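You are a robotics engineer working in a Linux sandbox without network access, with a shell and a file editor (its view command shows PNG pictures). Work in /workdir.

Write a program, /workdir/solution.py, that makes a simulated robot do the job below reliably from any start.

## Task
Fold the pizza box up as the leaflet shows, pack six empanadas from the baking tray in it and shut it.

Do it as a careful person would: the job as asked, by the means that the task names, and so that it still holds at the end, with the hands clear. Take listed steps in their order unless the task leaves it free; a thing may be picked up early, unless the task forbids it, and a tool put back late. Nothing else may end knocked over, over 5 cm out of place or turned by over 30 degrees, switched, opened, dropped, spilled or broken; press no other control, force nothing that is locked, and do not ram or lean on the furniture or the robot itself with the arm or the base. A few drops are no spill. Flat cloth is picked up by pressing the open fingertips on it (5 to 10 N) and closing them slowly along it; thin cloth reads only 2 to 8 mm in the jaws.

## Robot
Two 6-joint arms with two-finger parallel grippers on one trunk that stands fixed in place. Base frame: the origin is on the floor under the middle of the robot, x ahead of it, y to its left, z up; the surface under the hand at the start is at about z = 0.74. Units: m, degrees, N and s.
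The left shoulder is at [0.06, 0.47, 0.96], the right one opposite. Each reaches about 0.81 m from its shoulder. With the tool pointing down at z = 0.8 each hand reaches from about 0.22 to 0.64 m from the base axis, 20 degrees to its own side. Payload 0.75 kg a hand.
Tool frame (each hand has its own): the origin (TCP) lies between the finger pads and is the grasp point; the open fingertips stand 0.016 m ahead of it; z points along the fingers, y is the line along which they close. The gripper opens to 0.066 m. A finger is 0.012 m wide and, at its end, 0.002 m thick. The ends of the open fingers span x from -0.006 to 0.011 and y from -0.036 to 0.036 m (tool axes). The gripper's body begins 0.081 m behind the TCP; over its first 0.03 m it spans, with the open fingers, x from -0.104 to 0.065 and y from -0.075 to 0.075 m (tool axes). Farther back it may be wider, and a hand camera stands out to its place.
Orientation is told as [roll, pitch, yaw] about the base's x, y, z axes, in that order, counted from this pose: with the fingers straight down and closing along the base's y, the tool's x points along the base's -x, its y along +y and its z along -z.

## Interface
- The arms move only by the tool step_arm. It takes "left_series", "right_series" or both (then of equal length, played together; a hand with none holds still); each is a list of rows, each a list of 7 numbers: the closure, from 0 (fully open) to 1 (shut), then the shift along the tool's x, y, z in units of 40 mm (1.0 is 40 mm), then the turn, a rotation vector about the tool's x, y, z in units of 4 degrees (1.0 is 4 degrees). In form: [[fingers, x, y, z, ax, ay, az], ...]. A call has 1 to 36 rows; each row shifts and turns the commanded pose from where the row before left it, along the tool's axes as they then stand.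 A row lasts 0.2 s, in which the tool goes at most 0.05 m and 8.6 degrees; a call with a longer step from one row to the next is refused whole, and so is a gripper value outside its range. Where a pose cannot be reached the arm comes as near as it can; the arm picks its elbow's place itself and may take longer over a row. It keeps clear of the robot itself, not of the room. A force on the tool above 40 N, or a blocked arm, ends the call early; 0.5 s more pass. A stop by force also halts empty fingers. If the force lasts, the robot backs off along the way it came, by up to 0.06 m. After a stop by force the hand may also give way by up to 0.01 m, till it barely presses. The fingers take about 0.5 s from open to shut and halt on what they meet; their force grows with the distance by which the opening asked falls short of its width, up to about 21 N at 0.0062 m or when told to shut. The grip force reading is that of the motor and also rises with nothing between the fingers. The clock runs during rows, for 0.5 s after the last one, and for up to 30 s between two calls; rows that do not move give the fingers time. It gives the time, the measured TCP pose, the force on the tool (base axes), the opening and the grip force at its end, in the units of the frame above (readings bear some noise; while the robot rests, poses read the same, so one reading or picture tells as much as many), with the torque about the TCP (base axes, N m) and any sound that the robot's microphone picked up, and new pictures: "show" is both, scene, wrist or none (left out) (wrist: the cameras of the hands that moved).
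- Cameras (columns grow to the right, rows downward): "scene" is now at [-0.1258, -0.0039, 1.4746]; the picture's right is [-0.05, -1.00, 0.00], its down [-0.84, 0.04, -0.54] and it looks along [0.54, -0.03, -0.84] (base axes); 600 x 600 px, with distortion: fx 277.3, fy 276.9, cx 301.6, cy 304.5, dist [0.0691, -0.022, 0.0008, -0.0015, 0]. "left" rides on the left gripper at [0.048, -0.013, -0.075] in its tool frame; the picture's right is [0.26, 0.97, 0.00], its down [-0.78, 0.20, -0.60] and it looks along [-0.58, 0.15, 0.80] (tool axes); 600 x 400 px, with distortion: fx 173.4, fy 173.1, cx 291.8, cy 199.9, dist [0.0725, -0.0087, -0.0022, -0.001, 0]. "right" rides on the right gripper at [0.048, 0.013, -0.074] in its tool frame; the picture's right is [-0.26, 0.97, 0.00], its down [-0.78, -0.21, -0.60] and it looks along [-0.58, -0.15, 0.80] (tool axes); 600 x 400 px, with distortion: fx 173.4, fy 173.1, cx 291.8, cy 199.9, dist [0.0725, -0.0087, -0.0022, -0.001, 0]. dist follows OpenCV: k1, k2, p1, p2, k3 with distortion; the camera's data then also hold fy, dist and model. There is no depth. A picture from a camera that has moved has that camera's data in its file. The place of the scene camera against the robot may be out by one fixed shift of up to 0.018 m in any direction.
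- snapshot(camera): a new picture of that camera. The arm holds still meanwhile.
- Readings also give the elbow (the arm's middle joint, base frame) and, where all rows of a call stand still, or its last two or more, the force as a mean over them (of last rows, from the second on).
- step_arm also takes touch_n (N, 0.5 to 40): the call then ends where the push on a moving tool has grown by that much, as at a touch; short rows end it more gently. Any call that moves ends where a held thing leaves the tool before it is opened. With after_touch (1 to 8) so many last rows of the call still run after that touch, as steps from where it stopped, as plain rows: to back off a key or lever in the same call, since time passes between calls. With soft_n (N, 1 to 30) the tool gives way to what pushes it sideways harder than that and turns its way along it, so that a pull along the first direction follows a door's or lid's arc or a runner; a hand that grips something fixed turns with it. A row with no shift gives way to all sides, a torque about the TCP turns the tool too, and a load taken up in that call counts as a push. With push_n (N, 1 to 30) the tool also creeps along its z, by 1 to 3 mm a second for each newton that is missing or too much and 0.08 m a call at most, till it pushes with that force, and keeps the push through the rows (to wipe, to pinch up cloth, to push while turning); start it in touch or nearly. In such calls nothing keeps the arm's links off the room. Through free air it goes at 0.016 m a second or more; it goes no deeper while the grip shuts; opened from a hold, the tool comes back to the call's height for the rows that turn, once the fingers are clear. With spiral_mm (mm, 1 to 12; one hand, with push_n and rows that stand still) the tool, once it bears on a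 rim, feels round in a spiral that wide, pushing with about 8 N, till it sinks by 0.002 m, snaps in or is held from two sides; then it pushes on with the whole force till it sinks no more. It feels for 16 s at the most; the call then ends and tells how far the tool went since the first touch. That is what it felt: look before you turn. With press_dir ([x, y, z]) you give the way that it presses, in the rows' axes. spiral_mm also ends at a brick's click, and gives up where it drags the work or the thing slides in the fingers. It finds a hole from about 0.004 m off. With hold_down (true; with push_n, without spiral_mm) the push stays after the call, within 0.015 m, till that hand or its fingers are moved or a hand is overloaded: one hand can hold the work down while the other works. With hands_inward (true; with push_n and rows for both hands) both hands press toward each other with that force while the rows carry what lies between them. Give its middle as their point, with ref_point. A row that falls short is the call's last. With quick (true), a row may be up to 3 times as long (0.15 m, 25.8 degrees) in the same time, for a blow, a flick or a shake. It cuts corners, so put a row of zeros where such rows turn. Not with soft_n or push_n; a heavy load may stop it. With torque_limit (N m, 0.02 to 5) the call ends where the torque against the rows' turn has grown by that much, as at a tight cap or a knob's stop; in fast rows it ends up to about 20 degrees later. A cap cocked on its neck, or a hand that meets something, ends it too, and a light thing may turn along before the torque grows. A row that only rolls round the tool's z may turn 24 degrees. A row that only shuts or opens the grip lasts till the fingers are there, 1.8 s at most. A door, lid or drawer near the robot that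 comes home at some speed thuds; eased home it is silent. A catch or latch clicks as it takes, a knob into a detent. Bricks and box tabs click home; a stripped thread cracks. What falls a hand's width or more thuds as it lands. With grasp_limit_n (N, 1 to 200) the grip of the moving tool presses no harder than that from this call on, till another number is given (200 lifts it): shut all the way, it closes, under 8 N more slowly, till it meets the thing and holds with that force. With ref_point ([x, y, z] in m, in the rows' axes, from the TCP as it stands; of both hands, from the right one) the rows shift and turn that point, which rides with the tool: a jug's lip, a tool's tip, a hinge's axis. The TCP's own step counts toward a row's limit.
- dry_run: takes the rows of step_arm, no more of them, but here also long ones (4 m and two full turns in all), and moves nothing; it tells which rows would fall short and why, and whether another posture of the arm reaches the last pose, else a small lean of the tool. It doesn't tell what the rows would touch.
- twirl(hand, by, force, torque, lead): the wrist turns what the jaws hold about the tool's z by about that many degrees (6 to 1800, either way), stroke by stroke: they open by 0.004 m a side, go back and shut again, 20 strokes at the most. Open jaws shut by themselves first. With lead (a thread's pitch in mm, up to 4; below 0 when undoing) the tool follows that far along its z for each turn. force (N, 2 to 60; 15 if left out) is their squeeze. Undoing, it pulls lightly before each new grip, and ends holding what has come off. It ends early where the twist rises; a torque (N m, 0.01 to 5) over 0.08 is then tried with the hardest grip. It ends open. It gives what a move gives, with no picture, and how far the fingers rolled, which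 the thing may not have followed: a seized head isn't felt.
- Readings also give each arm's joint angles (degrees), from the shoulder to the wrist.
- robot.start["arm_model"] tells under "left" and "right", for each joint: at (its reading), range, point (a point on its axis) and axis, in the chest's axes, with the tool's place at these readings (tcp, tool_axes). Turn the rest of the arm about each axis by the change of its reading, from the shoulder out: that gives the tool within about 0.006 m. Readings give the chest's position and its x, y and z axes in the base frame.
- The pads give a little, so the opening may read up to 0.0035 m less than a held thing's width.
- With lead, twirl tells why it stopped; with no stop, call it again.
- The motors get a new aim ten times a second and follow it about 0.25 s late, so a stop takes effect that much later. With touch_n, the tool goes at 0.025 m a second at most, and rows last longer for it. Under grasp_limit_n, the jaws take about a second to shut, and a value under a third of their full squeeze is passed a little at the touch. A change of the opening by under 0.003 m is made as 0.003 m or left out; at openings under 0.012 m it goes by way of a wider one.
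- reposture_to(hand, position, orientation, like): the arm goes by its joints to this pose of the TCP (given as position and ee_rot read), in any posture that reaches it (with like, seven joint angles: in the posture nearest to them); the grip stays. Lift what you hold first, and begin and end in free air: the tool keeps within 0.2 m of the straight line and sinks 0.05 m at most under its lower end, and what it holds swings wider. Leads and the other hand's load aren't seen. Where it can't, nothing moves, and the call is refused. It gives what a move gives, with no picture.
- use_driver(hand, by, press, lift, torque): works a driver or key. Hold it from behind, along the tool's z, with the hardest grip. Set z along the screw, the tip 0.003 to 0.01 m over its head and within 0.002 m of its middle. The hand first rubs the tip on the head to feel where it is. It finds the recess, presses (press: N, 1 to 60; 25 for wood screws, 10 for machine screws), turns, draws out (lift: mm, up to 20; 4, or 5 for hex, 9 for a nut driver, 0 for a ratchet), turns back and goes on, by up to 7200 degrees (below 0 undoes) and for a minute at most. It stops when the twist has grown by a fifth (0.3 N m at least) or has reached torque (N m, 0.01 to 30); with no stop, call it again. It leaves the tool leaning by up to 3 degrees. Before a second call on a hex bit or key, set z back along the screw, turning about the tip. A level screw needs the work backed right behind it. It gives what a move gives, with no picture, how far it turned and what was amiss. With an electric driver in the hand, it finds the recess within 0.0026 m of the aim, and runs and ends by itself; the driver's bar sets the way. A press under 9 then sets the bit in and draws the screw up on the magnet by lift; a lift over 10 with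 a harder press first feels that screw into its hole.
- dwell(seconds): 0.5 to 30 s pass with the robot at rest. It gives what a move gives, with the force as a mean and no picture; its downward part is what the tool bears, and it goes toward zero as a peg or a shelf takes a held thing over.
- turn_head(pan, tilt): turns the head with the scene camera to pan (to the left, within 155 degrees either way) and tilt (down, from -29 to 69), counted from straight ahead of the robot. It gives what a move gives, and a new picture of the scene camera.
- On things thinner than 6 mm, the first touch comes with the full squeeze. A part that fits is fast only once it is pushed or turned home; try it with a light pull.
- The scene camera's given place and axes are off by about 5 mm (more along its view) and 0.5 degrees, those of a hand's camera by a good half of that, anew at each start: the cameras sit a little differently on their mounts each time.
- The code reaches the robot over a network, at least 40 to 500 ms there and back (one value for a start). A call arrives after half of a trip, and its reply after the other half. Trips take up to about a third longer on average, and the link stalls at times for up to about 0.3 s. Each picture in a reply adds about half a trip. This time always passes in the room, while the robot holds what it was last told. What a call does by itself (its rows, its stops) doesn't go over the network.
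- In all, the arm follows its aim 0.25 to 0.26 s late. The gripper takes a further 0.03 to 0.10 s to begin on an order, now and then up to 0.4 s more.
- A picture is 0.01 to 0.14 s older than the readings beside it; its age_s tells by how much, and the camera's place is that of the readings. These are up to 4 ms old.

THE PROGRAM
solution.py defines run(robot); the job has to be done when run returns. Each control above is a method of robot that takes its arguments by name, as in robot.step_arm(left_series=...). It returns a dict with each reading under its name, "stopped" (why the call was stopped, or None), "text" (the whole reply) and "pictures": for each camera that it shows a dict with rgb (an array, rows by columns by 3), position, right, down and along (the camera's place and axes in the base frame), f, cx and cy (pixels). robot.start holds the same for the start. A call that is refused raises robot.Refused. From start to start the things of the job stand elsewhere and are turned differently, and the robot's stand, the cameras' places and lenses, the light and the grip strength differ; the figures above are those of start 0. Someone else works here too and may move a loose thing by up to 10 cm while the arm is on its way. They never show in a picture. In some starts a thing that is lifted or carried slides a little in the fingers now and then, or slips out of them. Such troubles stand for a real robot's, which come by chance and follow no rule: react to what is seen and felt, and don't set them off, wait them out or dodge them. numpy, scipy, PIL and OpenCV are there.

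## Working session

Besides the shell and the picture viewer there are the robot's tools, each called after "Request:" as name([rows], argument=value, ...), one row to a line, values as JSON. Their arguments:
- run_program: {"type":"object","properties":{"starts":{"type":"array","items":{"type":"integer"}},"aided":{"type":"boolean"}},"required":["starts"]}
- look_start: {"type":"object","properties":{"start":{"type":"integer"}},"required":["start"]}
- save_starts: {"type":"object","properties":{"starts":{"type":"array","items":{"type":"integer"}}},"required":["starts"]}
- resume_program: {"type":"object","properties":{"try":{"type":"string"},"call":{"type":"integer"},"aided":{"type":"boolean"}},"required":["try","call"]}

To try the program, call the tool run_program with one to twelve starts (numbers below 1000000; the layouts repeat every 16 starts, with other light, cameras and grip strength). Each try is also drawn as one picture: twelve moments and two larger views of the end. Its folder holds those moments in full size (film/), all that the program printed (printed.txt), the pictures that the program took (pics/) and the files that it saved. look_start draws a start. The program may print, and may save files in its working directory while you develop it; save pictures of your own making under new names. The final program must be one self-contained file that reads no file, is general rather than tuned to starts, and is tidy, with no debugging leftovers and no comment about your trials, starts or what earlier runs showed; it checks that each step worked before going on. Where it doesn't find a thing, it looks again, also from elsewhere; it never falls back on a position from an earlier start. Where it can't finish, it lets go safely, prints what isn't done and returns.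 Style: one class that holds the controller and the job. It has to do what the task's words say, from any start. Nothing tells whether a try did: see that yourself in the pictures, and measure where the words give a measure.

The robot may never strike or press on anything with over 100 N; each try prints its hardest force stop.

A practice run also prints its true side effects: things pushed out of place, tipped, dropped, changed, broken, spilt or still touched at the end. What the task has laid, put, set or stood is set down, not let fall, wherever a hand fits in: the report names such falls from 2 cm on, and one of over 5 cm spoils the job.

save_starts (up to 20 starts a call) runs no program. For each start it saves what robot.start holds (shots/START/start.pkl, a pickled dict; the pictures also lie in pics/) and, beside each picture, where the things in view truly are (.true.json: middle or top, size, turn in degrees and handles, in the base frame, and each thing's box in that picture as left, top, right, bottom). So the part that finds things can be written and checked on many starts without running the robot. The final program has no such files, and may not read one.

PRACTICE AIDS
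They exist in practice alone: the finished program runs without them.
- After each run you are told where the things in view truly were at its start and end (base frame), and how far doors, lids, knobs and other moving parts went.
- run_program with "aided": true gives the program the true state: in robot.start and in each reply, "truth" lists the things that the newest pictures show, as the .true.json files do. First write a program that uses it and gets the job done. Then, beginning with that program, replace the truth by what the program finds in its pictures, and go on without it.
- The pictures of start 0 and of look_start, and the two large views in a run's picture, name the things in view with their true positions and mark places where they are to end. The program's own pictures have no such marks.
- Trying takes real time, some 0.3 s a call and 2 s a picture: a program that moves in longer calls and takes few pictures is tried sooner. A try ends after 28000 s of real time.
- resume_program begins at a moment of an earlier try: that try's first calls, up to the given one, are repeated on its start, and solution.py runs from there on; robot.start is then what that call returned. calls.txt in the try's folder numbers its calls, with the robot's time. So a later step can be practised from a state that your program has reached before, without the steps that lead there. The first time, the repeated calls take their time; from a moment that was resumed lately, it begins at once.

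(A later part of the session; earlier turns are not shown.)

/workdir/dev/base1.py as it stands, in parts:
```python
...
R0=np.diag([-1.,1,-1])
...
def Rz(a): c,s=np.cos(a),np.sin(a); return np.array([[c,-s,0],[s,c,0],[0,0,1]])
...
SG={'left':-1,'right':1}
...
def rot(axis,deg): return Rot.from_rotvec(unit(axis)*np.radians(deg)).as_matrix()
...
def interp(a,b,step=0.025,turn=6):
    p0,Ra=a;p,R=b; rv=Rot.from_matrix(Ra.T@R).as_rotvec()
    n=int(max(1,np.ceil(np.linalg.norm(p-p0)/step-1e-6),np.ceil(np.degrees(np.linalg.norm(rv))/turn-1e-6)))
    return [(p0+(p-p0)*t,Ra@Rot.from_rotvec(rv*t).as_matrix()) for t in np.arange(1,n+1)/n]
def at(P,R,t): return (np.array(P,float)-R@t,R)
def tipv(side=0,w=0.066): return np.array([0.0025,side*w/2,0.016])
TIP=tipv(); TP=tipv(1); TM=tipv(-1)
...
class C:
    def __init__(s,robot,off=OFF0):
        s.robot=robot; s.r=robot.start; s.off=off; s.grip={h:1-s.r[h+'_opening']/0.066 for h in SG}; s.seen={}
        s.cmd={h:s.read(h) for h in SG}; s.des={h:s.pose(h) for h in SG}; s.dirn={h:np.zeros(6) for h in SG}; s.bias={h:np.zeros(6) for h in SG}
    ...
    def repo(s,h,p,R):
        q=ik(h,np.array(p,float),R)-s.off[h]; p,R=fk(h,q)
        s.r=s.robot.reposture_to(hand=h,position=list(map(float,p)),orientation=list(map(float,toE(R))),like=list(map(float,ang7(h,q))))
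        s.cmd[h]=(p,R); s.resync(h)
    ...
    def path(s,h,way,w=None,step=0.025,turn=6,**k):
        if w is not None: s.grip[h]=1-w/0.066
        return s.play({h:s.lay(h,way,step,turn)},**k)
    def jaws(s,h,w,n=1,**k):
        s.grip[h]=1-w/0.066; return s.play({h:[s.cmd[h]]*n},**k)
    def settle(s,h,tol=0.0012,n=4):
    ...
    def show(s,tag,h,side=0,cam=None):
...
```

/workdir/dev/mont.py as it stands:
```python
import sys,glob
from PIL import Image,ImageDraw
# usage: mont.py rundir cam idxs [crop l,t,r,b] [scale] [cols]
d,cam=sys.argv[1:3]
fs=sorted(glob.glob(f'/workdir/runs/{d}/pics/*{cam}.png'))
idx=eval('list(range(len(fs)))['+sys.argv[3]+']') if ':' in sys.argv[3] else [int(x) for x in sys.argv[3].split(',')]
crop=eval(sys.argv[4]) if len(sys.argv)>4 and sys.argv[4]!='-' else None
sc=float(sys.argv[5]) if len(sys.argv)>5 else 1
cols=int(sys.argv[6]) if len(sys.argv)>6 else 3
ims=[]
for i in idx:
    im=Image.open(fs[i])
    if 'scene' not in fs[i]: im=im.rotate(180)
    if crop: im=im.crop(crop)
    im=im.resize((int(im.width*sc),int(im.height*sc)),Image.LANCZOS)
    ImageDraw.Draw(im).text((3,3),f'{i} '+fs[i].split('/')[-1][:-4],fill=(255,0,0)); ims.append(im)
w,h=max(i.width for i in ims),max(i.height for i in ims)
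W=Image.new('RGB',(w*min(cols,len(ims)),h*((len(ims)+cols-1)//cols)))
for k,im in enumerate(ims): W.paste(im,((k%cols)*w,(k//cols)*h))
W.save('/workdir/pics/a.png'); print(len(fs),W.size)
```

Request:
run_program(starts=[0], aided=true)

```text
start 0: the program ran to its end; ended at 120 s after 60 calls; force stops 0; side effects: none; picture: runs/017_start0/film.png
truly, at the start (base frame, m): pizza box middle [0.43, -0.1, 0.741], turned -180.0 degrees; empanada middle [0.49, 0.329, 0.757], turned -161.0 degrees; pizza box inside top [0.43, -0.102, 0.743], turned -180.0 degrees; empanada middle [0.427, 0.233, 0.757], turned 10.0 degrees; empanada middle [0.407, 0.307, 0.757], turned 21.0 degrees; empanada middle [0.51, 0.255, 0.757], turned 18.0 degrees; empanada middle [0.593, 0.277, 0.757], turned -168.0 degrees; empanada middle [0.574, 0.351, 0.757], turned 8.0 degrees; pizza box right side middle [0.299, -0.1, 0.741], turned to 0.0 degrees (shut 90.0, open 0.0); baking tray middle [0.5, 0.292, 0.746], turned -75.0 degrees; pizza box right front ear middle [0.299, 0.037, 0.741], turned to -0.0 degrees (shut 90.0, open 0.0); pizza box front wall middle [0.43, 0.036, 0.741], turned to -0.0 degrees (shut 90.0, open 0.0); pizza box wall top middle [0.43, 0.064, 0.741], turned to 0.0 degrees (shut 90.0, open 0.0); pizza box inner wall middle [0.43, 0.091, 0.741], turned to 0.0 degrees (shut 90.0, open 0.0); pizza box right back ear middle [0.299, -0.236, 0.741], turned to 0.0 degrees (shut 90.0, open 0.0); pizza box back wall middle [0.43, -0.237, 0.741], turned to -0.0 degrees (shut 90.0, open 0.0)
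truly, at the end (base frame, m): pizza box middle [0.451, -0.056, 0.742], turned 178.0 degrees; empanada middle [0.49, 0.329, 0.757], turned -161.0 degrees; pizza box inside top [0.451, -0.058, 0.743], turned 178.0 degrees; empanada middle [0.427, 0.233, 0.757], turned 10.0 degrees; empanada middle [0.407, 0.307, 0.757], turned 21.0 degrees; empanada middle [0.51, 0.255, 0.757], turned 18.0 degrees; empanada middle [0.593, 0.277, 0.757], turned -168.0 degrees; empanada middle [0.574, 0.351, 0.757], turned 8.0 degrees; pizza box right back ear middle [0.315, -0.186, 0.749], turned to 15.2 degrees (shut 90.0, open 0.0); pizza box right side middle [0.32, -0.051, 0.742], turned to -0.0 degrees (shut 90.0, open 0.0); pizza box back wall middle [0.445, -0.192, 0.742], turned to 0.0 degrees (shut 90.0, open 0.0); pizza box right lid wing middle [0.319, -0.322, 0.742], turned to 0.1 degrees (shut 90.0, open 0.0); pizza box lid middle [0.44, -0.323, 0.742], turned to -0.0 degrees (shut 90.0, open 0.0); pizza box right front ear middle [0.325, 0.086, 0.742], turned to 0.1 degrees (shut 90.0, open 0.0); pizza box left back ear middle [0.576, -0.197, 0.742], turned to 0.2 degrees (shut 90.0, open 0.0); pizza box front wall middle [0.456, 0.08, 0.742], turned to 0.0 degrees (shut 90.0, open 0.0)
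truly, parts that move: pizza box right side turns from 90 (shut) to 0 (open) degrees: 0 at the start, -0.2 to 0 on the way, -0 at the end; pizza box right front ear turns from 90 (shut) to 0 (open) degrees: -0 at the start, -0 to 0.1 on the way, 0.1 at the end; pizza box front wall turns from 90 (shut) to 0 (open) degrees: -0 at the start, -0 to -0 on the way, 0 at the end; pizza box wall top turns from 90 (shut) to 0 (open) degrees: 0 at the start, 0 to 0 on the way, 0 at the end; pizza box inner wall turns from 90 (shut) to 0 (open) degrees: 0 at the start, 0 to 0 on the way, 0 at the end; pizza box right back ear turns from 90 (shut) to 0 (open) degrees: 0 at the start, -0.2 to 47.2 on the way, 15.2 at the end; pizza box back wall turns from 90 (shut) to 0 (open) degrees: -0 at the start, -0 to 0.2 on the way, 0 at the end; pizza box right lid wing turns from 90 (shut) to 0 (open) degrees: 0 at the start, 0 to 0.1 on the way, 0.1 at the end
start r tip(324.4 -167.4 873.4) des (324 -167 873) F (7 8 -1) T(-0.14 -0.01 -0.13) w66.0 g0  (430 -100 741) -180.0 0
dn r tip(303.8 -268.4 742.5) des (303 -270 732) F (-13 -9 34) T(-1.32 0.36 -0.16) w66.0 g0 
close r tip(309.7 -257.3 742.8) des (303 -254 733) F (-8 -15 31) T(-0.59 0.24 0.02) w33.1 g9  (437 -89 742) 180.0 0
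rot12 r tip(312.3 -221.8 743.8) des (303 -220 737) F (-2 -10 13) T(0.08 0.09 0.11) w0.0 g0  (440 -85 742) 179.0 0
rot24 r tip(312.5 -213.1 744.0) des (303 -204 734) F (-3 -14 19) T(0.03 0.14 0.12) w0.0 g0  (442 -78 742) 178.0 0
rot36 r tip(313.0 -212.3 744.3) des (303 -204 734) F (-4 -14 17) T(0.02 0.18 0.10) w0.0 g0  (442 -78 742) 178.0 0
open r tip(303.2 -227.7 766.3) des (303 -228 766) F (6 10 -6) T(-0.10 0.06 -0.16) w30.2 g0  (442 -76 742) 178.0 0
up r tip(302.1 -187.3 823.2) des (303 -187 822) F (-1 -1 -6) T(0.08 -0.16 -0.04) w30.2 g0  (442 -76 742) 178.0 0
dn r tip(310.0 -240.8 743.8) des (309 -242 736) F (-5 -5 24) T(0.50 0.27 0.22) w64.4 g0 
close r tip(311.1 -238.7 743.2) des (309 -241 736) F (-6 -4 23) T(0.55 0.25 0.20) w62.7 g10 Rbackear=1.4 (443 -75 742) 178.0 0
rot12 r tip(311.5 -236.2 757.0) des (309 -237 749) F (-8 -10 19) T(0.68 0.11 0.15) w62.0 g11 Rbackear=15.8 (444 -75 742) 178.0 0
rot24 r tip(312.3 -231.0 767.0) des (310 -229 759) F (-7 -11 16) T(0.18 0.00 0.00) w53.4 g10 Rbackear=26.5 (444 -74 742) 178.0 0
open r tip(310.7 -236.1 774.0) des (309 -236 775) F (5 9 -5) T(-0.10 0.07 -0.16) w65.0 g0 Rbackear=8.8 (444 -72 742) 178.0 0
up r tip(312.6 -208.7 839.3) des (310 -208 839) F (-0 -1 -6) T(0.04 -0.12 -0.07) w65.0 g0 Rbackear=8.8 (444 -72 742) 178.0 0
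dn r tip(310.6 -237.7 743.5) des (311 -237 738) F (-5 -4 22) T(0.44 0.22 0.01) w63.4 g0 
close r tip(312.7 -231.7 743.5) des (311 -232 738) F (-4 -3 20) T(0.36 0.18 0.03) w52.6 g21 Rbackear=9.1 (446 -69 742) 178.0 0
rot15 r tip(317.9 -219.7 759.4) des (312 -219 750) F (-6 -10 18) T(0.61 -0.15 0.10) w43.9 g21 Rbackear=25.9 (450 -59 742) 178.0 0
rot30 r tip(318.5 -213.2 772.4) des (312 -210 760) F (-6 -11 23) T(0.52 0.12 0.23) w43.8 g20 Rbackear=41.2 (450 -59 742) 178.0 0
open r tip(311.5 -229.1 780.4) des (311 -230 781) F (6 9 -5) T(-0.08 0.04 -0.16) w66.0 g0 Rbackear=14.7 (451 -56 742) 178.0 0
up r tip(312.7 -195.4 839.9) des (313 -195 842) F (-0 -1 -5) T(0.06 -0.17 -0.03) w66.0 g0 Rbackear=15.2 (451 -56 742) 178.0 0
later r tip(312.7 -195.4 839.9) des (313 -195 842) F (-0 -1 -5) T(0.06 -0.17 -0.03) w66.0 g0 Rbackear=15.2 (451 -56 742) 178.0 0
```

```bash
cd /workdir/dev; cat base1.py > ../solution.py; cat >> ../solution.py <<'E'
def run(robot):
    b=C(robot); h='right'
    b.show('start',h,1,['right'])
    def box():
        t=b.seen['pizza box']; return np.array(t['centre'])*[1,1,0],Rz(np.radians(t['yaw']+180))
    c,B=box()
    RL=rot(X,-25)@Rz(np.pi/2*-1)@R0
    P=c+B@[-0.10,0.07,0]
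    b.repo('left',P+[0,0.03,0.85],RL)
    b.path('left',[at(P+Z*0.755,RL,tipv())]); b.settle('left'); b.path('left',[at(P+Z*0.730,RL,tipv())],step=0.005); b.show('hold','left',0)
    b.jaws(h,0,grasp_limit_n=200)
    def pose(th,r=0.045):
        c,B=box(); Hh=c+B@[-0.13,-0.109,0.7415]; t=np.radians(th)
        P=Hh+B@[0,-r*np.cos(t)-0.003*np.sin(t),r*np.sin(t)-0.003*np.cos(t)]; P[2]=max(P[2],0.744)
        return at(P,B@rot(X,np.interp(th,[45,100],[42,0]))@R0,TIP)
    p,R=pose(5,0.075); b.path(h,[(p+Z*0.05,R),(p,R)]); b.settle(h); b.path(h,[pose(5)],step=0.01); b.show('under',h,0,['right'])
    th=5
    for top in (60,90,120,150,170):
        b.path(h,[pose(t) for t in np.arange(th,top+1,5.)[1:]],step=0.01); b.show('top%d'%top,h,0,['right'])
        th=top*0.25
        b.path(h,[pose(t) for t in np.linspace(top,th,12)],step=0.02); b.show('back',h,0,['right'])
    robot.dwell(seconds=30); b.show('later',h,-1,['right','scene'])
E
```

```text
(no output)
```

Request:
resume_program(try="017_start0", call=58, aided=true)

```text
start 0: the program ran to its end; ended at 220 s after 36 calls; force stops 0; side effects: pizza box right side is still touched; picture: runs/018_start0/film.png
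truly, at the start (base frame, m): pizza box middle [0.43, -0.1, 0.741], turned -180.0 degrees; empanada middle [0.49, 0.329, 0.757], turned -161.0 degrees; pizza box inside top [0.43, -0.102, 0.743], turned -180.0 degrees; empanada middle [0.427, 0.233, 0.757], turned 10.0 degrees; empanada middle [0.407, 0.307, 0.757], turned 21.0 degrees; empanada middle [0.51, 0.255, 0.757], turned 18.0 degrees; empanada middle [0.593, 0.277, 0.757], turned -168.0 degrees; empanada middle [0.574, 0.351, 0.757], turned 8.0 degrees; pizza box right side middle [0.299, -0.1, 0.741], turned to 0.0 degrees (shut 90.0, open 0.0); baking tray middle [0.5, 0.292, 0.746], turned -75.0 degrees; pizza box right front ear middle [0.299, 0.037, 0.741], turned to -0.0 degrees (shut 90.0, open 0.0); pizza box front wall middle [0.43, 0.036, 0.741], turned to -0.0 degrees (shut 90.0, open 0.0); pizza box wall top middle [0.43, 0.064, 0.741], turned to 0.0 degrees (shut 90.0, open 0.0); pizza box inner wall middle [0.43, 0.091, 0.741], turned to 0.0 degrees (shut 90.0, open 0.0); pizza box right back ear middle [0.299, -0.236, 0.741], turned to 0.0 degrees (shut 90.0, open 0.0); pizza box back wall middle [0.43, -0.237, 0.741], turned to -0.0 degrees (shut 90.0, open 0.0)
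truly, at the end (base frame, m): pizza box middle [0.459, -0.063, 0.742], turned 179.0 degrees; empanada middle [0.49, 0.329, 0.757], turned -161.0 degrees; pizza box inside top [0.459, -0.065, 0.743], turned 179.0 degrees; empanada middle [0.427, 0.233, 0.757], turned 10.0 degrees; empanada middle [0.407, 0.307, 0.757], turned 21.0 degrees; empanada middle [0.51, 0.255, 0.757], turned 18.0 degrees; empanada middle [0.593, 0.277, 0.757], turned -168.0 degrees; empanada middle [0.574, 0.351, 0.757], turned 8.0 degrees; pizza box right back ear middle [0.326, -0.169, 0.769], turned to 90.0 degrees (shut 90.0, open 0.0); pizza box right front ear middle [0.33, 0.077, 0.742], turned to 0.6 degrees (shut 90.0, open 0.0); pizza box right side middle [0.327, -0.061, 0.741], turned to -0.1 degrees (shut 90.0, open 0.0); pizza box front wall middle [0.461, 0.073, 0.742], turned to 0.0 degrees (shut 90.0, open 0.0); pizza box right lid wing middle [0.333, -0.332, 0.742], turned to 0.1 degrees (shut 90.0, open 0.0); pizza box back wall middle [0.456, -0.199, 0.742], turned to -0.1 degrees (shut 90.0, open 0.0); pizza box wall top middle [0.461, 0.101, 0.742], turned to -0.0 degrees (shut 90.0, open 0.0); pizza box inner wall middle [0.462, 0.129, 0.742], turned to -0.0 degrees (shut 90.0, open 0.0)
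truly, parts that move: pizza box right side turns from 90 (shut) to 0 (open) degrees: 0 at the start, -0.2 to 0 on the way, -0.1 at the end; pizza box right front ear turns from 90 (shut) to 0 (open) degrees: -0 at the start, -0 to 0.6 on the way, 0.6 at the end; pizza box front wall turns from 90 (shut) to 0 (open) degrees: -0 at the start, -0 to -0 on the way, 0 at the end; pizza box wall top turns from 90 (shut) to 0 (open) degrees: 0 at the start, 0 to 0 on the way, -0 at the end; pizza box inner wall turns from 90 (shut) to 0 (open) degrees: 0 at the start, 0 to 0 on the way, -0 at the end; pizza box right back ear turns from 90 (shut) to 0 (open) degrees: 0 at the start, -0.2 to 162.9 on the way, 90 at the end; pizza box back wall turns from 90 (shut) to 0 (open) degrees: -0 at the start, -0.1 to 0.2 on the way, -0.1 at the end; pizza box right lid wing turns from 90 (shut) to 0 (open) degrees: 0 at the start, 0 to 0.1 on the way, 0.1 at the end
start r tip(315.5 -135.0 812.4) des (315 -135 812) F (1 2 -2) T(0.00 -0.06 -0.06) w66.0 g0 Rbackear=15.2 (451 -56 742) 178.0 0
hold l tip(357.2 9.5 746.4) des (354 17 730) F (-7 10 20) T(0.23 0.75 -0.26) w66.0 g0 
under r tip(318.4 -225.4 740.8) des (316 -205 744) F (-14 -27 16) T(0.05 0.01 0.52) w0.0 g17 Rbackear=10.5 (456 -63 742) 178.0 0
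top60 r tip(325.0 -193.7 781.0) des (321 -192 779) F (-1 -3 -6) T(0.06 0.05 0.12) w0.0 g16 Rbackear=68.3 (458 -61 742) 179.0 0
back r tip(326.1 -212.7 752.4) des (325 -212 750) F (1 1 3) T(-0.07 0.05 -0.04) w0.0 g17 Rbackear=35.6 (458 -61 742) 179.0 0
top90 r tip(331.6 -171.9 789.8) des (326 -171 787) F (-5 -6 2) T(0.05 -0.03 0.05) w0.0 g16 Rbackear=94.6 (458 -61 742) 179.0 0
back r tip(325.9 -210.3 757.3) des (325 -210 756) F (2 3 5) T(-0.18 0.04 -0.10) w0.0 g17 Rbackear=49.0 (458 -61 742) 179.0 0
top120 r tip(332.8 -151.0 786.3) des (326 -150 783) F (-6 -8 2) T(0.10 -0.05 0.07) w0.0 g17 Rbackear=118.7 (458 -62 742) 179.0 0
back r tip(326.1 -209.8 762.4) des (325 -209 761) F (2 2 3) T(-0.17 0.00 -0.09) w0.0 g16 Rbackear=62.5 (458 -62 742) 179.0 0
top150 r tip(334.7 -131.8 771.2) des (327 -131 767) F (-6 -8 3) T(-0.09 0.11 0.13) w0.0 g17 Rbackear=147.7 (458 -62 742) 179.0 0
back r tip(326.5 -208.2 767.9) des (325 -206 767) F (2 2 4) T(-0.14 -0.01 -0.05) w0.0 g16 Rbackear=79.0 (458 -62 742) 179.0 0
top170 r tip(335.4 -125.4 759.0) des (327 -125 754) F (-4 -6 3) T(-0.11 0.10 0.10) w0.0 g17 Rbackear=162.9 (458 -62 742) 179.0 0
back r tip(326.2 -204.4 770.6) des (326 -204 770) F (2 2 3) T(-0.17 0.00 -0.10) w0.0 g16 Rbackear=90.0 (458 -62 742) 179.0 0
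later r tip(326.2 -204.4 770.6) des (326 -204 770) F (2 2 3) T(-0.17 0.00 -0.10) w0.0 g16 Rbackear=90.0 (459 -63 742) 179.0 0
```

```bash
cd /workdir/dev; cat base1.py > ../solution.py; cat >> ../solution.py <<'E'
def run(robot):
    b=C(robot); h='right'
    b.show('start',h,1,['right'])
    def box():
        t=b.seen['pizza box']; return np.array(t['centre'])*[1,1,0],Rz(np.radians(t['yaw']+180))
    for k in SG:
        p,R=b.des[k]; b.path(k,[(p-R[:,2]*0.1,R)])
    b.show('start',h,1,['right']); c,B=box()
    RL=rot(X,-25)@Rz(np.pi/2*-1)@R0
    P=c+B@[-0.045,0.03,0]
    b.path('left',[at(P+Z*0.755,RL,tipv())]); b.settle('left'); b.path('left',[at(P+Z*0.725,RL,tipv())],step=0.005); b.show('hold','left',0,['right'])
    c,B=box()
    RR=B@rot(X,20)@R0
    def pose(th,dz=0):
        Hh=c+B@[-0.1065,-0.109,0.7415+dz]
        return at(Hh+B@rot(Y,th)@[-0.031,0,0.031],RR,TIP)
    ths=(0,10,20,30,45,60,75,85,75,60,45)
    b.path(h,[pose(0,0.07)],w=0.03)
    for th in ths:
        b.path(h,[pose(th,0.07)],step=0.004); b.show('air%d'%th,h,0)
    RR=B@R0
    b.path(h,[pose(0,0.07),pose(0)]); b.settle(h); b.jaws(h,0,grasp_limit_n=200); b.show('grasp',h,0,['right'])
    for th in ths:
        b.path(h,[pose(th)],step=0.004); b.show('th%d'%th,h,0,['right'])
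    b.jaws(h,0.03); b.show('open',h,0,['right'])
E
```

```text
(no output)
```

Request:
resume_program(try="018_start0", call=92, aided=true)

```text
start 0: the program ran to its end; ended at 280 s after 51 calls; force stops 0; side effects: pizza box is still touched; picture: runs/019_start0/film.png
truly, at the start (base frame, m): pizza box middle [0.43, -0.1, 0.741], turned -180.0 degrees; empanada middle [0.49, 0.329, 0.757], turned -161.0 degrees; pizza box inside top [0.43, -0.102, 0.743], turned -180.0 degrees; empanada middle [0.427, 0.233, 0.757], turned 10.0 degrees; empanada middle [0.407, 0.307, 0.757], turned 21.0 degrees; empanada middle [0.51, 0.255, 0.757], turned 18.0 degrees; empanada middle [0.593, 0.277, 0.757], turned -168.0 degrees; empanada middle [0.574, 0.351, 0.757], turned 8.0 degrees; pizza box right side middle [0.299, -0.1, 0.741], turned to 0.0 degrees (shut 90.0, open 0.0); baking tray middle [0.5, 0.292, 0.746], turned -75.0 degrees; pizza box right front ear middle [0.299, 0.037, 0.741], turned to -0.0 degrees (shut 90.0, open 0.0); pizza box front wall middle [0.43, 0.036, 0.741], turned to -0.0 degrees (shut 90.0, open 0.0); pizza box wall top middle [0.43, 0.064, 0.741], turned to 0.0 degrees (shut 90.0, open 0.0); pizza box inner wall middle [0.43, 0.091, 0.741], turned to 0.0 degrees (shut 90.0, open 0.0); pizza box right back ear middle [0.299, -0.236, 0.741], turned to 0.0 degrees (shut 90.0, open 0.0); pizza box back wall middle [0.43, -0.237, 0.741], turned to -0.0 degrees (shut 90.0, open 0.0)
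truly, at the end (base frame, m): pizza box middle [0.479, -0.057, 0.741], turned -177.0 degrees; empanada middle [0.49, 0.329, 0.757], turned -161.0 degrees; pizza box inside top [0.479, -0.059, 0.743], turned -177.0 degrees; empanada middle [0.427, 0.233, 0.757], turned 10.0 degrees; empanada middle [0.407, 0.307, 0.757], turned 21.0 degrees; empanada middle [0.51, 0.255, 0.757], turned 18.0 degrees; empanada middle [0.593, 0.277, 0.757], turned -168.0 degrees; empanada middle [0.574, 0.351, 0.757], turned 8.0 degrees; pizza box right back ear middle [0.354, -0.173, 0.769], turned to 90.0 degrees (shut 90.0, open 0.0); pizza box right side middle [0.348, -0.065, 0.742], turned to 0.3 degrees (shut 90.0, open 0.0); pizza box front wall middle [0.472, 0.079, 0.742], turned to 0.6 degrees (shut 90.0, open 0.0); pizza box right front ear middle [0.341, 0.073, 0.742], turned to 0.9 degrees (shut 90.0, open 0.0); pizza box wall top middle [0.47, 0.107, 0.742], turned to -0.0 degrees (shut 90.0, open 0.0); pizza box back wall middle [0.487, -0.193, 0.742], turned to 0.1 degrees (shut 90.0, open 0.0); pizza box inner wall middle [0.469, 0.134, 0.742], turned to -0.0 degrees (shut 90.0, open 0.0); pizza box right lid wing middle [0.373, -0.334, 0.742], turned to 0.1 degrees (shut 90.0, open 0.0)
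truly, parts that move: pizza box right side turns from 90 (shut) to 0 (open) degrees: 0 at the start, -0.1 to 7.5 on the way, 0.3 at the end; pizza box right front ear turns from 90 (shut) to 0 (open) degrees: -0 at the start, -0 to 1 on the way, 0.9 at the end; pizza box front wall turns from 90 (shut) to 0 (open) degrees: -0 at the start, -0 to 1.3 on the way, 0.6 at the end; pizza box wall top turns from 90 (shut) to 0 (open) degrees: 0 at the start, 0 to 0 on the way, -0 at the end; pizza box inner wall turns from 90 (shut) to 0 (open) degrees: 0 at the start, 0 to 0 on the way, -0 at the end; pizza box right back ear turns from 90 (shut) to 0 (open) degrees: 0 at the start, 0 to 162.9 on the way, 90 at the end; pizza box back wall turns from 90 (shut) to 0 (open) degrees: -0 at the start, -1.6 to 0.1 on the way, 0.1 at the end; pizza box right lid wing turns from 90 (shut) to 0 (open) degrees: 0.1 at the start, 0.1 to 0.1 on the way, 0.1 at the end
 -4 2) T(0.10 -0.01 -0.20) w30.0 g0 
air75 r tip(376.3 -174.0 855.0) des (376 -175 849) F (-8 -4 -0) T(0.06 -0.07 -0.12) w30.0 g0 
air85 r tip(382.8 -172.8 850.3) des (382 -175 845) F (-8 -4 0) T(0.00 -0.05 -0.11) w30.0 g0 
air75 r tip(376.8 -174.4 855.3) des (376 -175 849) F (9 4 -3) T(0.10 -0.08 0.06) w30.0 g0 
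air60 r tip(366.8 -174.6 859.0) des (365 -174 854) F (10 4 -2) T(-0.01 0.11 0.12) w30.0 g0 
air45 r tip(356.6 -174.3 860.3) des (354 -174 855) F (8 5 -2) T(-0.05 0.10 0.14) w30.0 g0 
grasp r tip(321.9 -176.5 773.7) des (323 -174 773) F (5 3 -1) T(-0.21 0.05 -0.11) w2.3 g21 Rbackear=93.7 (463 -69 741) 179.0 0
th0 r tip(321.9 -176.8 773.7) des (323 -174 773) F (4 3 0) T(-0.27 0.16 -0.07) w2.3 g21 Rbackear=93.2 (463 -69 741) 179.0 0
th10 r tip(324.7 -178.2 777.2) des (328 -174 777) F (-6 -7 -7) T(-0.02 0.12 -0.05) w2.1 g21 Rbackear=91.4 Rside=2.4 backwall=-0.8 (464 -69 742) 179.0 1
th20 r tip(330.9 -178.9 781.2) des (335 -174 781) F (-11 -10 -4) T(-0.03 0.13 0.03) w2.2 g21 Rbackear=90.9 Rfrontear=1.0 Rside=4.6 frontwall=1.3 backwall=-1.6 (467 -68 744) -180.0 1
th30 r tip(335.8 -178.8 779.5) des (342 -174 784) F (-11 -10 -2) T(-0.02 0.02 0.09) w2.2 g21 Rbackear=91.6 Rfrontear=1.0 Rside=5.3 frontwall=1.2 backwall=-0.9 (470 -66 743) -179.0 1
th45 r tip(345.0 -179.2 779.2) des (354 -174 785) F (-13 -11 -2) T(0.02 0.10 0.09) w2.6 g21 Rbackear=91.8 Rfrontear=1.0 Rside=6.2 frontwall=0.9 backwall=-0.7 (475 -61 742) -177.0 0
th60 r tip(353.1 -177.2 778.3) des (365 -174 784) F (-15 -11 1) T(0.00 0.03 0.18) w2.9 g21 Rbackear=92.6 Rfrontear=1.0 Rside=7.3 (479 -57 741) -176.0 0
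th75 r tip(364.6 -175.7 778.2) des (376 -175 779) F (-18 -13 7) T(0.00 -0.06 0.16) w3.4 g20 Rbackear=92.9 Rfrontear=1.0 Rside=7.5 (485 -51 741) -173.0 0
th85 r tip(371.2 -174.6 777.8) des (382 -175 775) F (-20 -14 14) T(-0.09 -0.21 0.28) w3.9 g20 Rbackear=93.7 Rfrontear=1.0 Rside=7.4 (488 -46 741) -171.0 0
th75 r tip(371.3 -176.0 777.9) des (376 -175 779) F (6 5 -4) T(-0.13 0.16 0.25) w3.9 g21 Rbackear=91.9 Rfrontear=1.0 Rside=6.7 (488 -46 741) -171.0 0
th60 r tip(362.8 -176.9 777.9) des (365 -174 784) F (10 8 -10) T(-0.11 0.14 0.37) w3.2 g21 Rbackear=90.5 Rfrontear=0.9 Rside=6.8 (484 -51 742) -174.0 0
th45 r tip(351.2 -176.4 778.8) des (354 -174 785) F (10 8 -11) T(-0.06 0.14 0.38) w2.6 g21 Rbackear=90.5 Rfrontear=0.9 Rside=7.0 (479 -57 742) -177.0 0
open r tip(352.4 -174.0 785.4) des (354 -174 785) F (4 3 -5) T(0.07 -0.05 0.08) w30.6 g0 Rbackear=90.0 Rfrontear=0.9 (479 -57 741) -177.0 0
```

```bash
cd /workdir; head -14 runs/019_start0/printed.txt; python3 dev/mont.py 019_start0 right -- 2>/dev/null; ls runs/019_start0/film runs/019_start0/pics | head -30
```

```text
start r tip(324.2 -206.4 768.4) des (324 -206 768) F (-1 0 2) T(-0.06 0.04 -0.06) w0.0 g17 Rbackear=90.0 (459 -63 742) 179.0 0
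start r tip(324.0 -273.4 846.0) des (323 -274 842) F (6 1 -4) T(-0.02 -0.12 0.00) w0.0 g17 Rbackear=89.9 (457 -61 741) 179.0 0
hold l tip(419.4 -37.6 747.0) des (413 -30 725) F (-8 11 18) T(0.27 0.67 -0.21) w66.0 g0 Rbackear=89.9 (462 -67 741) 179.0 0
air0 r tip(324.6 -173.7 845.4) des (323 -174 843) F (-6 -6 0) T(0.08 -0.11 0.00) w30.0 g0 
air10 r tip(329.6 -173.8 850.0) des (328 -174 847) F (-7 -5 1) T(0.10 -0.02 -0.07) w30.0 g0 
air20 r tip(337.6 -173.5 855.4) des (335 -174 851) F (-8 -5 1) T(0.08 -0.03 -0.05) w30.0 g0 
air30 r tip(344.2 -174.5 858.0) des (342 -174 854) F (-7 -4 -0) T(0.05 -0.04 -0.10) w30.0 g0 
air45 r tip(355.1 -173.7 860.2) des (354 -174 855) F (-9 -5 2) T(0.09 -0.01 -0.17) w30.0 g0 
air60 r tip(365.7 -174.3 858.9) des (365 -174 854) F (-7 -4 2) T(0.10 -0.01 -0.20) w30.0 g0 
air75 r tip(376.3 -174.0 855.0) des (376 -175 849) F (-8 -4 -0) T(0.06 -0.07 -0.12) w30.0 g0 
air85 r tip(382.8 -172.8 850.3) des (382 -175 845) F (-8 -4 0) T(0.00 -0.05 -0.11) w30.0 g0 
air75 r tip(376.8 -174.4 855.3) des (376 -175 849) F (9 4 -3) T(0.10 -0.08 0.06) w30.0 g0 
air60 r tip(366.8 -174.6 859.0) des (365 -174 854) F (10 4 -2) T(-0.01 0.11 0.12) w30.0 g0 
air45 r tip(356.6 -174.3 860.3) des (354 -174 855) F (8 5 -2) T(-0.05 0.10 0.14) w30.0 g0 
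runs/019_start0/film:
00_88s.png
01_119s.png
02_134s.png
03_141s.png
04_150s.png
05_159s.png
06_182s.png
07_219s.png
08_230s.png
09_243s.png
10_271s.png
11_280s.png

runs/019_start0/pics:
117_right.json
117_right.png
120_right.json
120_right.png
125_right.json
125_right.png
145_right.json
145_right.png
148_right.json
148_right.png
150_right.json
150_right.png
152_right.json
152_right.png
154_right.json
```

View /workdir/runs/019_start0/film.png

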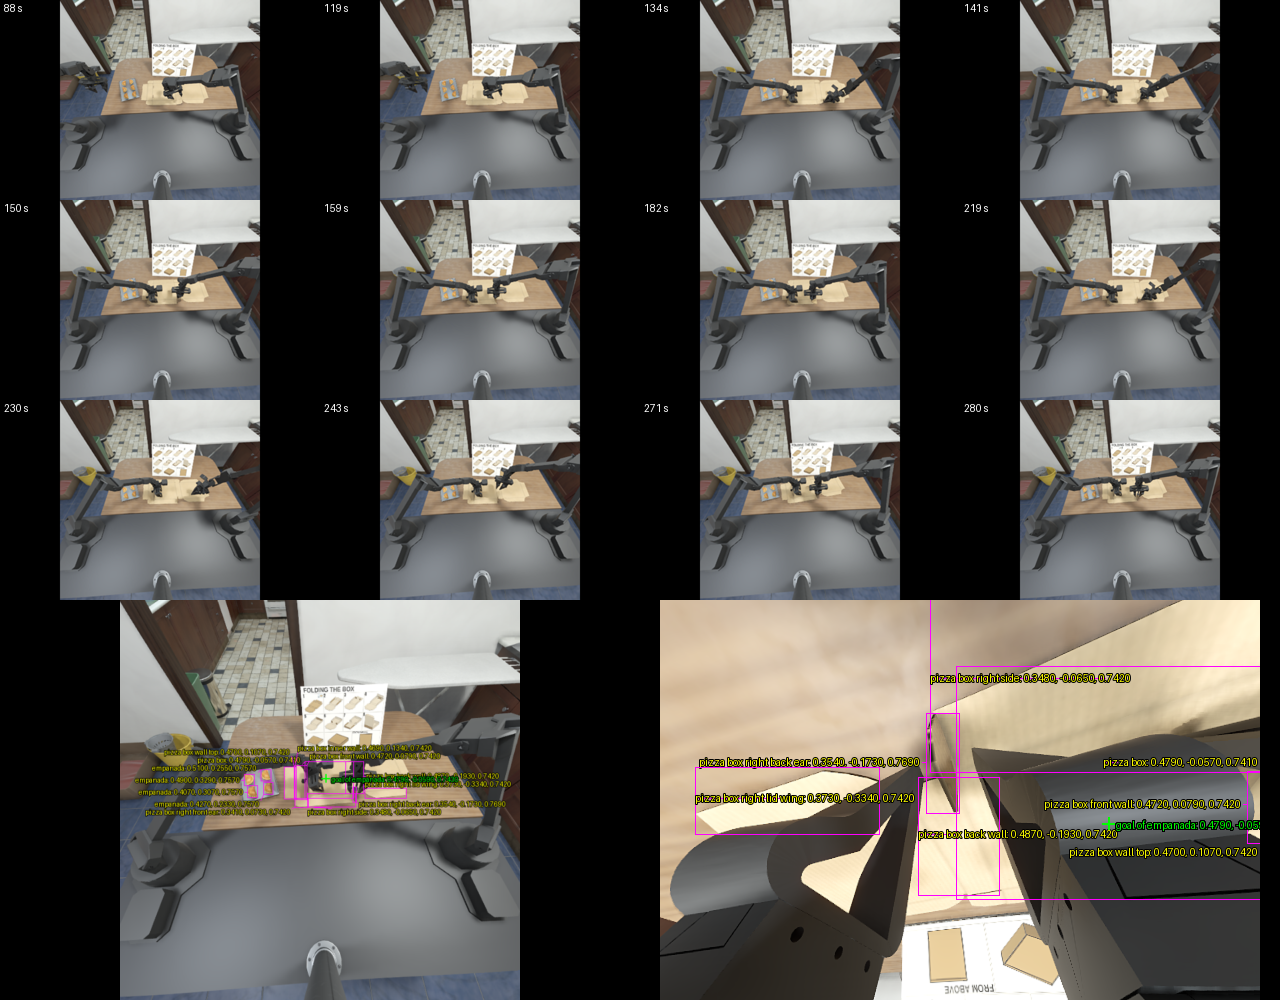

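```bash
cd /workdir/dev; cat base1.py > ../solution.py; cat >> ../solution.py <<'E'
def run(robot):
    b=C(robot); h='right'
    def box():
        t=b.seen['pizza box']; return np.array(t['centre'])*[1,1,0],Rz(np.radians(t['yaw']+180))
    for k in SG:
        p,R=b.des[k]; b.path(k,[(p-R[:,2]*0.1,R)])
    b.repo('left',[0.33,0.4,0.95],R0)
    b.show('start',h,1,['right']); c,B=box()
    RR=lambda a: B@rot(Y,a)@Rz(np.pi/2)@R0
    P=c+B@[-0.1,-0.109,0]
    b.path(h,[at(P+Z*0.84,RR(0),TM)],w=0.066)
    b.path(h,[at(P+Z*0.755,RR(0),TM)]); b.settle(h); b.show('hover',h,-1,['right'])
    b.path(h,[at(P+Z*0.747,RR(0),TM)])
    b.jaws(h,0,grasp_limit_n=200); b.show('grasp',h,-1,['right'])
    w=b.r[h+'_opening']; c,B=box(); Hh=c+B@[-0.1065,-0.109,0.7415]; p,R=b.des[h]
    for a in (5,10,15,20,27,35,42,48,40,30,20):
        M=B@rot(Y,a)@B.T
        b.path(h,[(Hh+M@(p-Hh)-Z*0.002,M@R)],turn=3); b.show('rot%d'%a,h,-1,['right'])
    b.jaws(h,0.066); b.show('open',h,0,['right'])
    p,R=b.des[h]; b.path(h,[(p-R[:,2]*0.1,R)]); b.show('up',h,0,['right'])
E
```

```text
(no output)
```

Request:
resume_program(try="019_start0", call=143, aided=true)

```text
start 0: the program ran to its end; ended at 327 s after 39 calls; force stops 0; side effects: none; picture: runs/020_start0/film.png
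truly, at the start (base frame, m): pizza box middle [0.43, -0.1, 0.741], turned -180.0 degrees; empanada middle [0.49, 0.329, 0.757], turned -161.0 degrees; pizza box inside top [0.43, -0.102, 0.743], turned -180.0 degrees; empanada middle [0.427, 0.233, 0.757], turned 10.0 degrees; empanada middle [0.407, 0.307, 0.757], turned 21.0 degrees; empanada middle [0.51, 0.255, 0.757], turned 18.0 degrees; empanada middle [0.593, 0.277, 0.757], turned -168.0 degrees; empanada middle [0.574, 0.351, 0.757], turned 8.0 degrees; pizza box right side middle [0.299, -0.1, 0.741], turned to 0.0 degrees (shut 90.0, open 0.0); baking tray middle [0.5, 0.292, 0.746], turned -75.0 degrees; pizza box right front ear middle [0.299, 0.037, 0.741], turned to -0.0 degrees (shut 90.0, open 0.0); pizza box front wall middle [0.43, 0.036, 0.741], turned to -0.0 degrees (shut 90.0, open 0.0); pizza box wall top middle [0.43, 0.064, 0.741], turned to 0.0 degrees (shut 90.0, open 0.0); pizza box inner wall middle [0.43, 0.091, 0.741], turned to 0.0 degrees (shut 90.0, open 0.0); pizza box right back ear middle [0.299, -0.236, 0.741], turned to 0.0 degrees (shut 90.0, open 0.0); pizza box back wall middle [0.43, -0.237, 0.741], turned to -0.0 degrees (shut 90.0, open 0.0)
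truly, at the end (base frame, m): pizza box middle [0.474, -0.051, 0.741], turned -177.0 degrees; empanada middle [0.49, 0.329, 0.757], turned -161.0 degrees; pizza box inside top [0.474, -0.053, 0.743], turned -177.0 degrees; empanada middle [0.427, 0.233, 0.757], turned 10.0 degrees; empanada middle [0.407, 0.307, 0.757], turned 21.0 degrees; empanada middle [0.51, 0.255, 0.757], turned 18.0 degrees; empanada middle [0.593, 0.277, 0.757], turned -168.0 degrees; empanada middle [0.574, 0.351, 0.757], turned 8.0 degrees; pizza box right back ear middle [0.36, -0.167, 0.776], turned to 89.3 degrees (shut 90.0, open 0.0); pizza box back wall middle [0.482, -0.187, 0.742], turned to 0.0 degrees (shut 90.0, open 0.0); pizza box right side middle [0.344, -0.059, 0.75], turned to 19.9 degrees (shut 90.0, open 0.0); pizza box right lid wing middle [0.369, -0.329, 0.742], turned to 0.1 degrees (shut 90.0, open 0.0); pizza box lid middle [0.49, -0.318, 0.742], turned to -0.0 degrees (shut 90.0, open 0.0); pizza box left back ear middle [0.613, -0.179, 0.742], turned to 0.1 degrees (shut 90.0, open 0.0); pizza box right front ear middle [0.336, 0.078, 0.75], turned to 0.9 degrees (shut 90.0, open 0.0); pizza box left side middle [0.605, -0.043, 0.742], turned to 0.2 degrees (shut 90.0, open 0.0)
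truly, parts that move: pizza box right side turns from 90 (shut) to 0 (open) degrees: 0 at the start, -0.1 to 47.7 on the way, 19.9 at the end; pizza box right front ear turns from 90 (shut) to 0 (open) degrees: -0 at the start, -0 to 1 on the way, 0.9 at the end; pizza box front wall turns from 90 (shut) to 0 (open) degrees: -0 at the start, -0 to 1.3 on the way, 0.4 at the end; pizza box wall top turns from 90 (shut) to 0 (open) degrees: 0 at the start, 0 to 0 on the way, -0 at the end; pizza box inner wall turns from 90 (shut) to 0 (open) degrees: 0 at the start, 0 to 0 on the way, -0 at the end; pizza box right back ear turns from 90 (shut) to 0 (open) degrees: 0 at the start, 0 to 93.8 on the way, 89.3 at the end; pizza box back wall turns from 90 (shut) to 0 (open) degrees: -0 at the start, -1.6 to 0.1 on the way, 0 at the end; pizza box right lid wing turns from 90 (shut) to 0 (open) degrees: 0.1 at the start, 0.1 to 0.1 on the way, 0.1 at the end
start r tip(354.0 -157.4 899.2) des (353 -159 885) F (-0 1 -5) T(0.09 -0.11 -0.06) w30.6 g0 Rbackear=89.9 Rfrontear=0.9 (474 -52 741) -177.0 0
hover r tip(379.6 -166.1 754.2) des (380 -166 755) F (1 1 3) T(-0.07 0.13 0.11) w65.5 g0 Rbackear=89.9 Rfrontear=0.9 (474 -52 741) -177.0 0
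grasp r tip(368.7 -166.7 746.8) des (368 -167 747) F (3 3 6) T(-0.17 -0.06 0.11) w42.5 g20 Rbackear=89.8 Rfrontear=0.9 (472 -52 741) -177.0 0
rot5 r tip(369.7 -165.2 747.2) des (369 -167 745) F (-7 -7 5) T(-0.03 -0.27 -0.11) w42.5 g21 Rbackear=89.8 Rside=5.1 Rfrontear=0.9 (473 -51 741) -177.0 0
rot10 r tip(370.4 -165.0 747.5) des (369 -167 745) F (-8 -6 3) T(-0.01 -0.35 -0.05) w42.5 g20 Rbackear=89.5 Rside=10.0 Rfrontear=0.9 (473 -51 741) -177.0 0
rot15 r tip(370.6 -164.7 747.9) des (370 -167 746) F (-7 -5 5) T(0.07 -0.41 -0.12) w42.5 g21 Rbackear=89.5 Rside=14.9 Rfrontear=0.9 (473 -51 742) -177.0 0
rot20 r tip(371.3 -165.0 748.1) des (370 -167 746) F (-8 -6 4) T(0.01 -0.52 -0.06) w42.5 g21 Rbackear=89.3 Rside=20.1 Rfrontear=0.9 (473 -51 742) -177.0 0
rot27 r tip(372.5 -164.8 748.6) des (371 -167 746) F (-9 -6 3) T(0.09 -0.48 -0.05) w42.5 g21 Rbackear=89.2 Rside=26.8 Rfrontear=0.9 (473 -51 742) -177.0 0
rot35 r tip(373.1 -164.1 748.7) des (372 -167 746) F (-11 -6 4) T(-0.06 -0.52 -0.15) w42.5 g21 Rbackear=89.1 Rside=34.8 Rfrontear=0.9 (472 -52 741) -177.0 0
rot42 r tip(374.2 -164.2 748.6) des (373 -166 746) F (-11 -6 4) T(-0.13 -0.44 -0.06) w42.5 g21 Rbackear=89.0 Rside=42.0 Rfrontear=0.9 (472 -52 742) -177.0 0
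rot48 r tip(375.0 -164.7 748.7) des (373 -166 746) F (-12 -7 4) T(0.01 -0.50 0.06) w42.5 g21 Rbackear=89.1 Rside=47.7 Rfrontear=0.9 (471 -52 741) -176.0 0
rot40 r tip(373.4 -165.3 748.7) des (372 -166 746) F (12 7 -3) T(-0.08 -0.06 -0.06) w42.5 g21 Rbackear=89.2 Rside=40.1 Rfrontear=0.9 (471 -52 741) -177.0 0
rot30 r tip(372.1 -165.5 748.4) des (371 -167 746) F (10 7 -3) T(0.02 0.04 0.02) w42.5 g21 Rbackear=89.3 Rside=30.1 Rfrontear=0.9 (472 -52 741) -177.0 0
rot20 r tip(371.0 -166.0 747.8) des (370 -167 746) F (8 6 -2) T(-0.03 0.07 0.01) w42.5 g20 Rbackear=89.3 Rside=19.9 Rfrontear=0.9 (472 -52 741) -177.0 0
open r tip(350.8 -167.2 755.1) des (350 -168 753) F (9 7 -1) T(0.00 0.11 0.07) w65.7 g0 Rbackear=89.3 Rside=19.9 Rfrontear=0.9 (474 -51 741) -177.0 0
up r tip(384.3 -165.4 848.1) des (384 -166 847) F (-1 1 -5) T(0.12 -0.02 0.04) w66.0 g0 Rbackear=89.3 Rside=19.9 Rfrontear=0.9 (474 -51 741) -177.0 0
```

```bash
cd /workdir/dev; cat > exp1.py <<'E'
def box(b):
    t=b.seen['pizza box']; return np.array(t['centre'])*[1,1,0],Rz(np.radians(t['yaw']+180))
def pinch(b,h,K,n,L,d,side,N1,N2,dz,angs,a0=-2.2):
    """K crease point (box frame), n outward dir; side = tool y sign of the inner finger"""
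    c,B=box(b); n=B@np.array(n,float); K=c+B@np.array(K,float); ax=np.cross(n,Z)
    yy=-n*side; R=np.c_[np.cross(yy,-Z),yy,-Z]
    RR=lambda a: rot(ax,a)@R
    P=K-n*d; w=min(0.066,L+d+0.007)
    b.path(h,[at(P+Z*0.82,RR(a0),tipv(side,w))],w=w,grasp_limit_n=200); b.path(h,[at(P+Z*0.752,RR(a0),tipv(side,w))]); b.bias[h][:]=0; b.settle(h,n=2)
    z=0.744-dz
    b.path(h,[at(P+Z*z,RR(a0),tipv(side,w))],step=0.004); b.show('dn',h,-side)
    b.jaws(h,0,grasp_limit_n=N1); b.show('close',h,-side)
    b.path(h,[at(P+Z*z,RR(a0+2),tipv(side,b.r[h+'_opening']))],turn=0.7); b.show('seat',h,-side,[h])
    for i,a in enumerate(angs):
        w=b.r[h+'_opening']
        if w<L-0.005: break
        b.path(h,[at(P+Z*z,RR(a),tipv(side,w))],turn=3); b.show('rot%d'%(a),h,-side,[h])
        if i==0: b.jaws(h,0,grasp_limit_n=N2); b.show('harder',h,-side,[h])
    w=b.r[h+'_opening']; R=b.des[h][1]
    b.path(h,[at(P+Z*0.748,R,tipv(side,w))],w=0.066)
    p,R=b.des[h]; b.path(h,[(p-R[:,2]*0.07,R)]); b.show('up',h,-1,[h,'scene'])
E
cat base1.py exp1.py > ../solution.py; cat >> ../solution.py <<'E'
def run(robot):
    b=C(robot); h='right'
    b.repo('left',[0.33,0.4,0.95],R0)
    b.repo(h,[0.33,-0.3,0.9],Rz(np.pi/2)@R0)
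    b.show('start',h,1,['right','scene'])
    pinch(b,h,[-0.101,-0.25,0],-X,0.042,0.012,-1,10,18,0.010,(4,10,16,25,35,46))
    pinch(b,h,[0.101,-0.28,0],X,0.042,0.012,1,10,18,0.020,(4,10,16,25,35,46))
E
```

```text
(no output)
```

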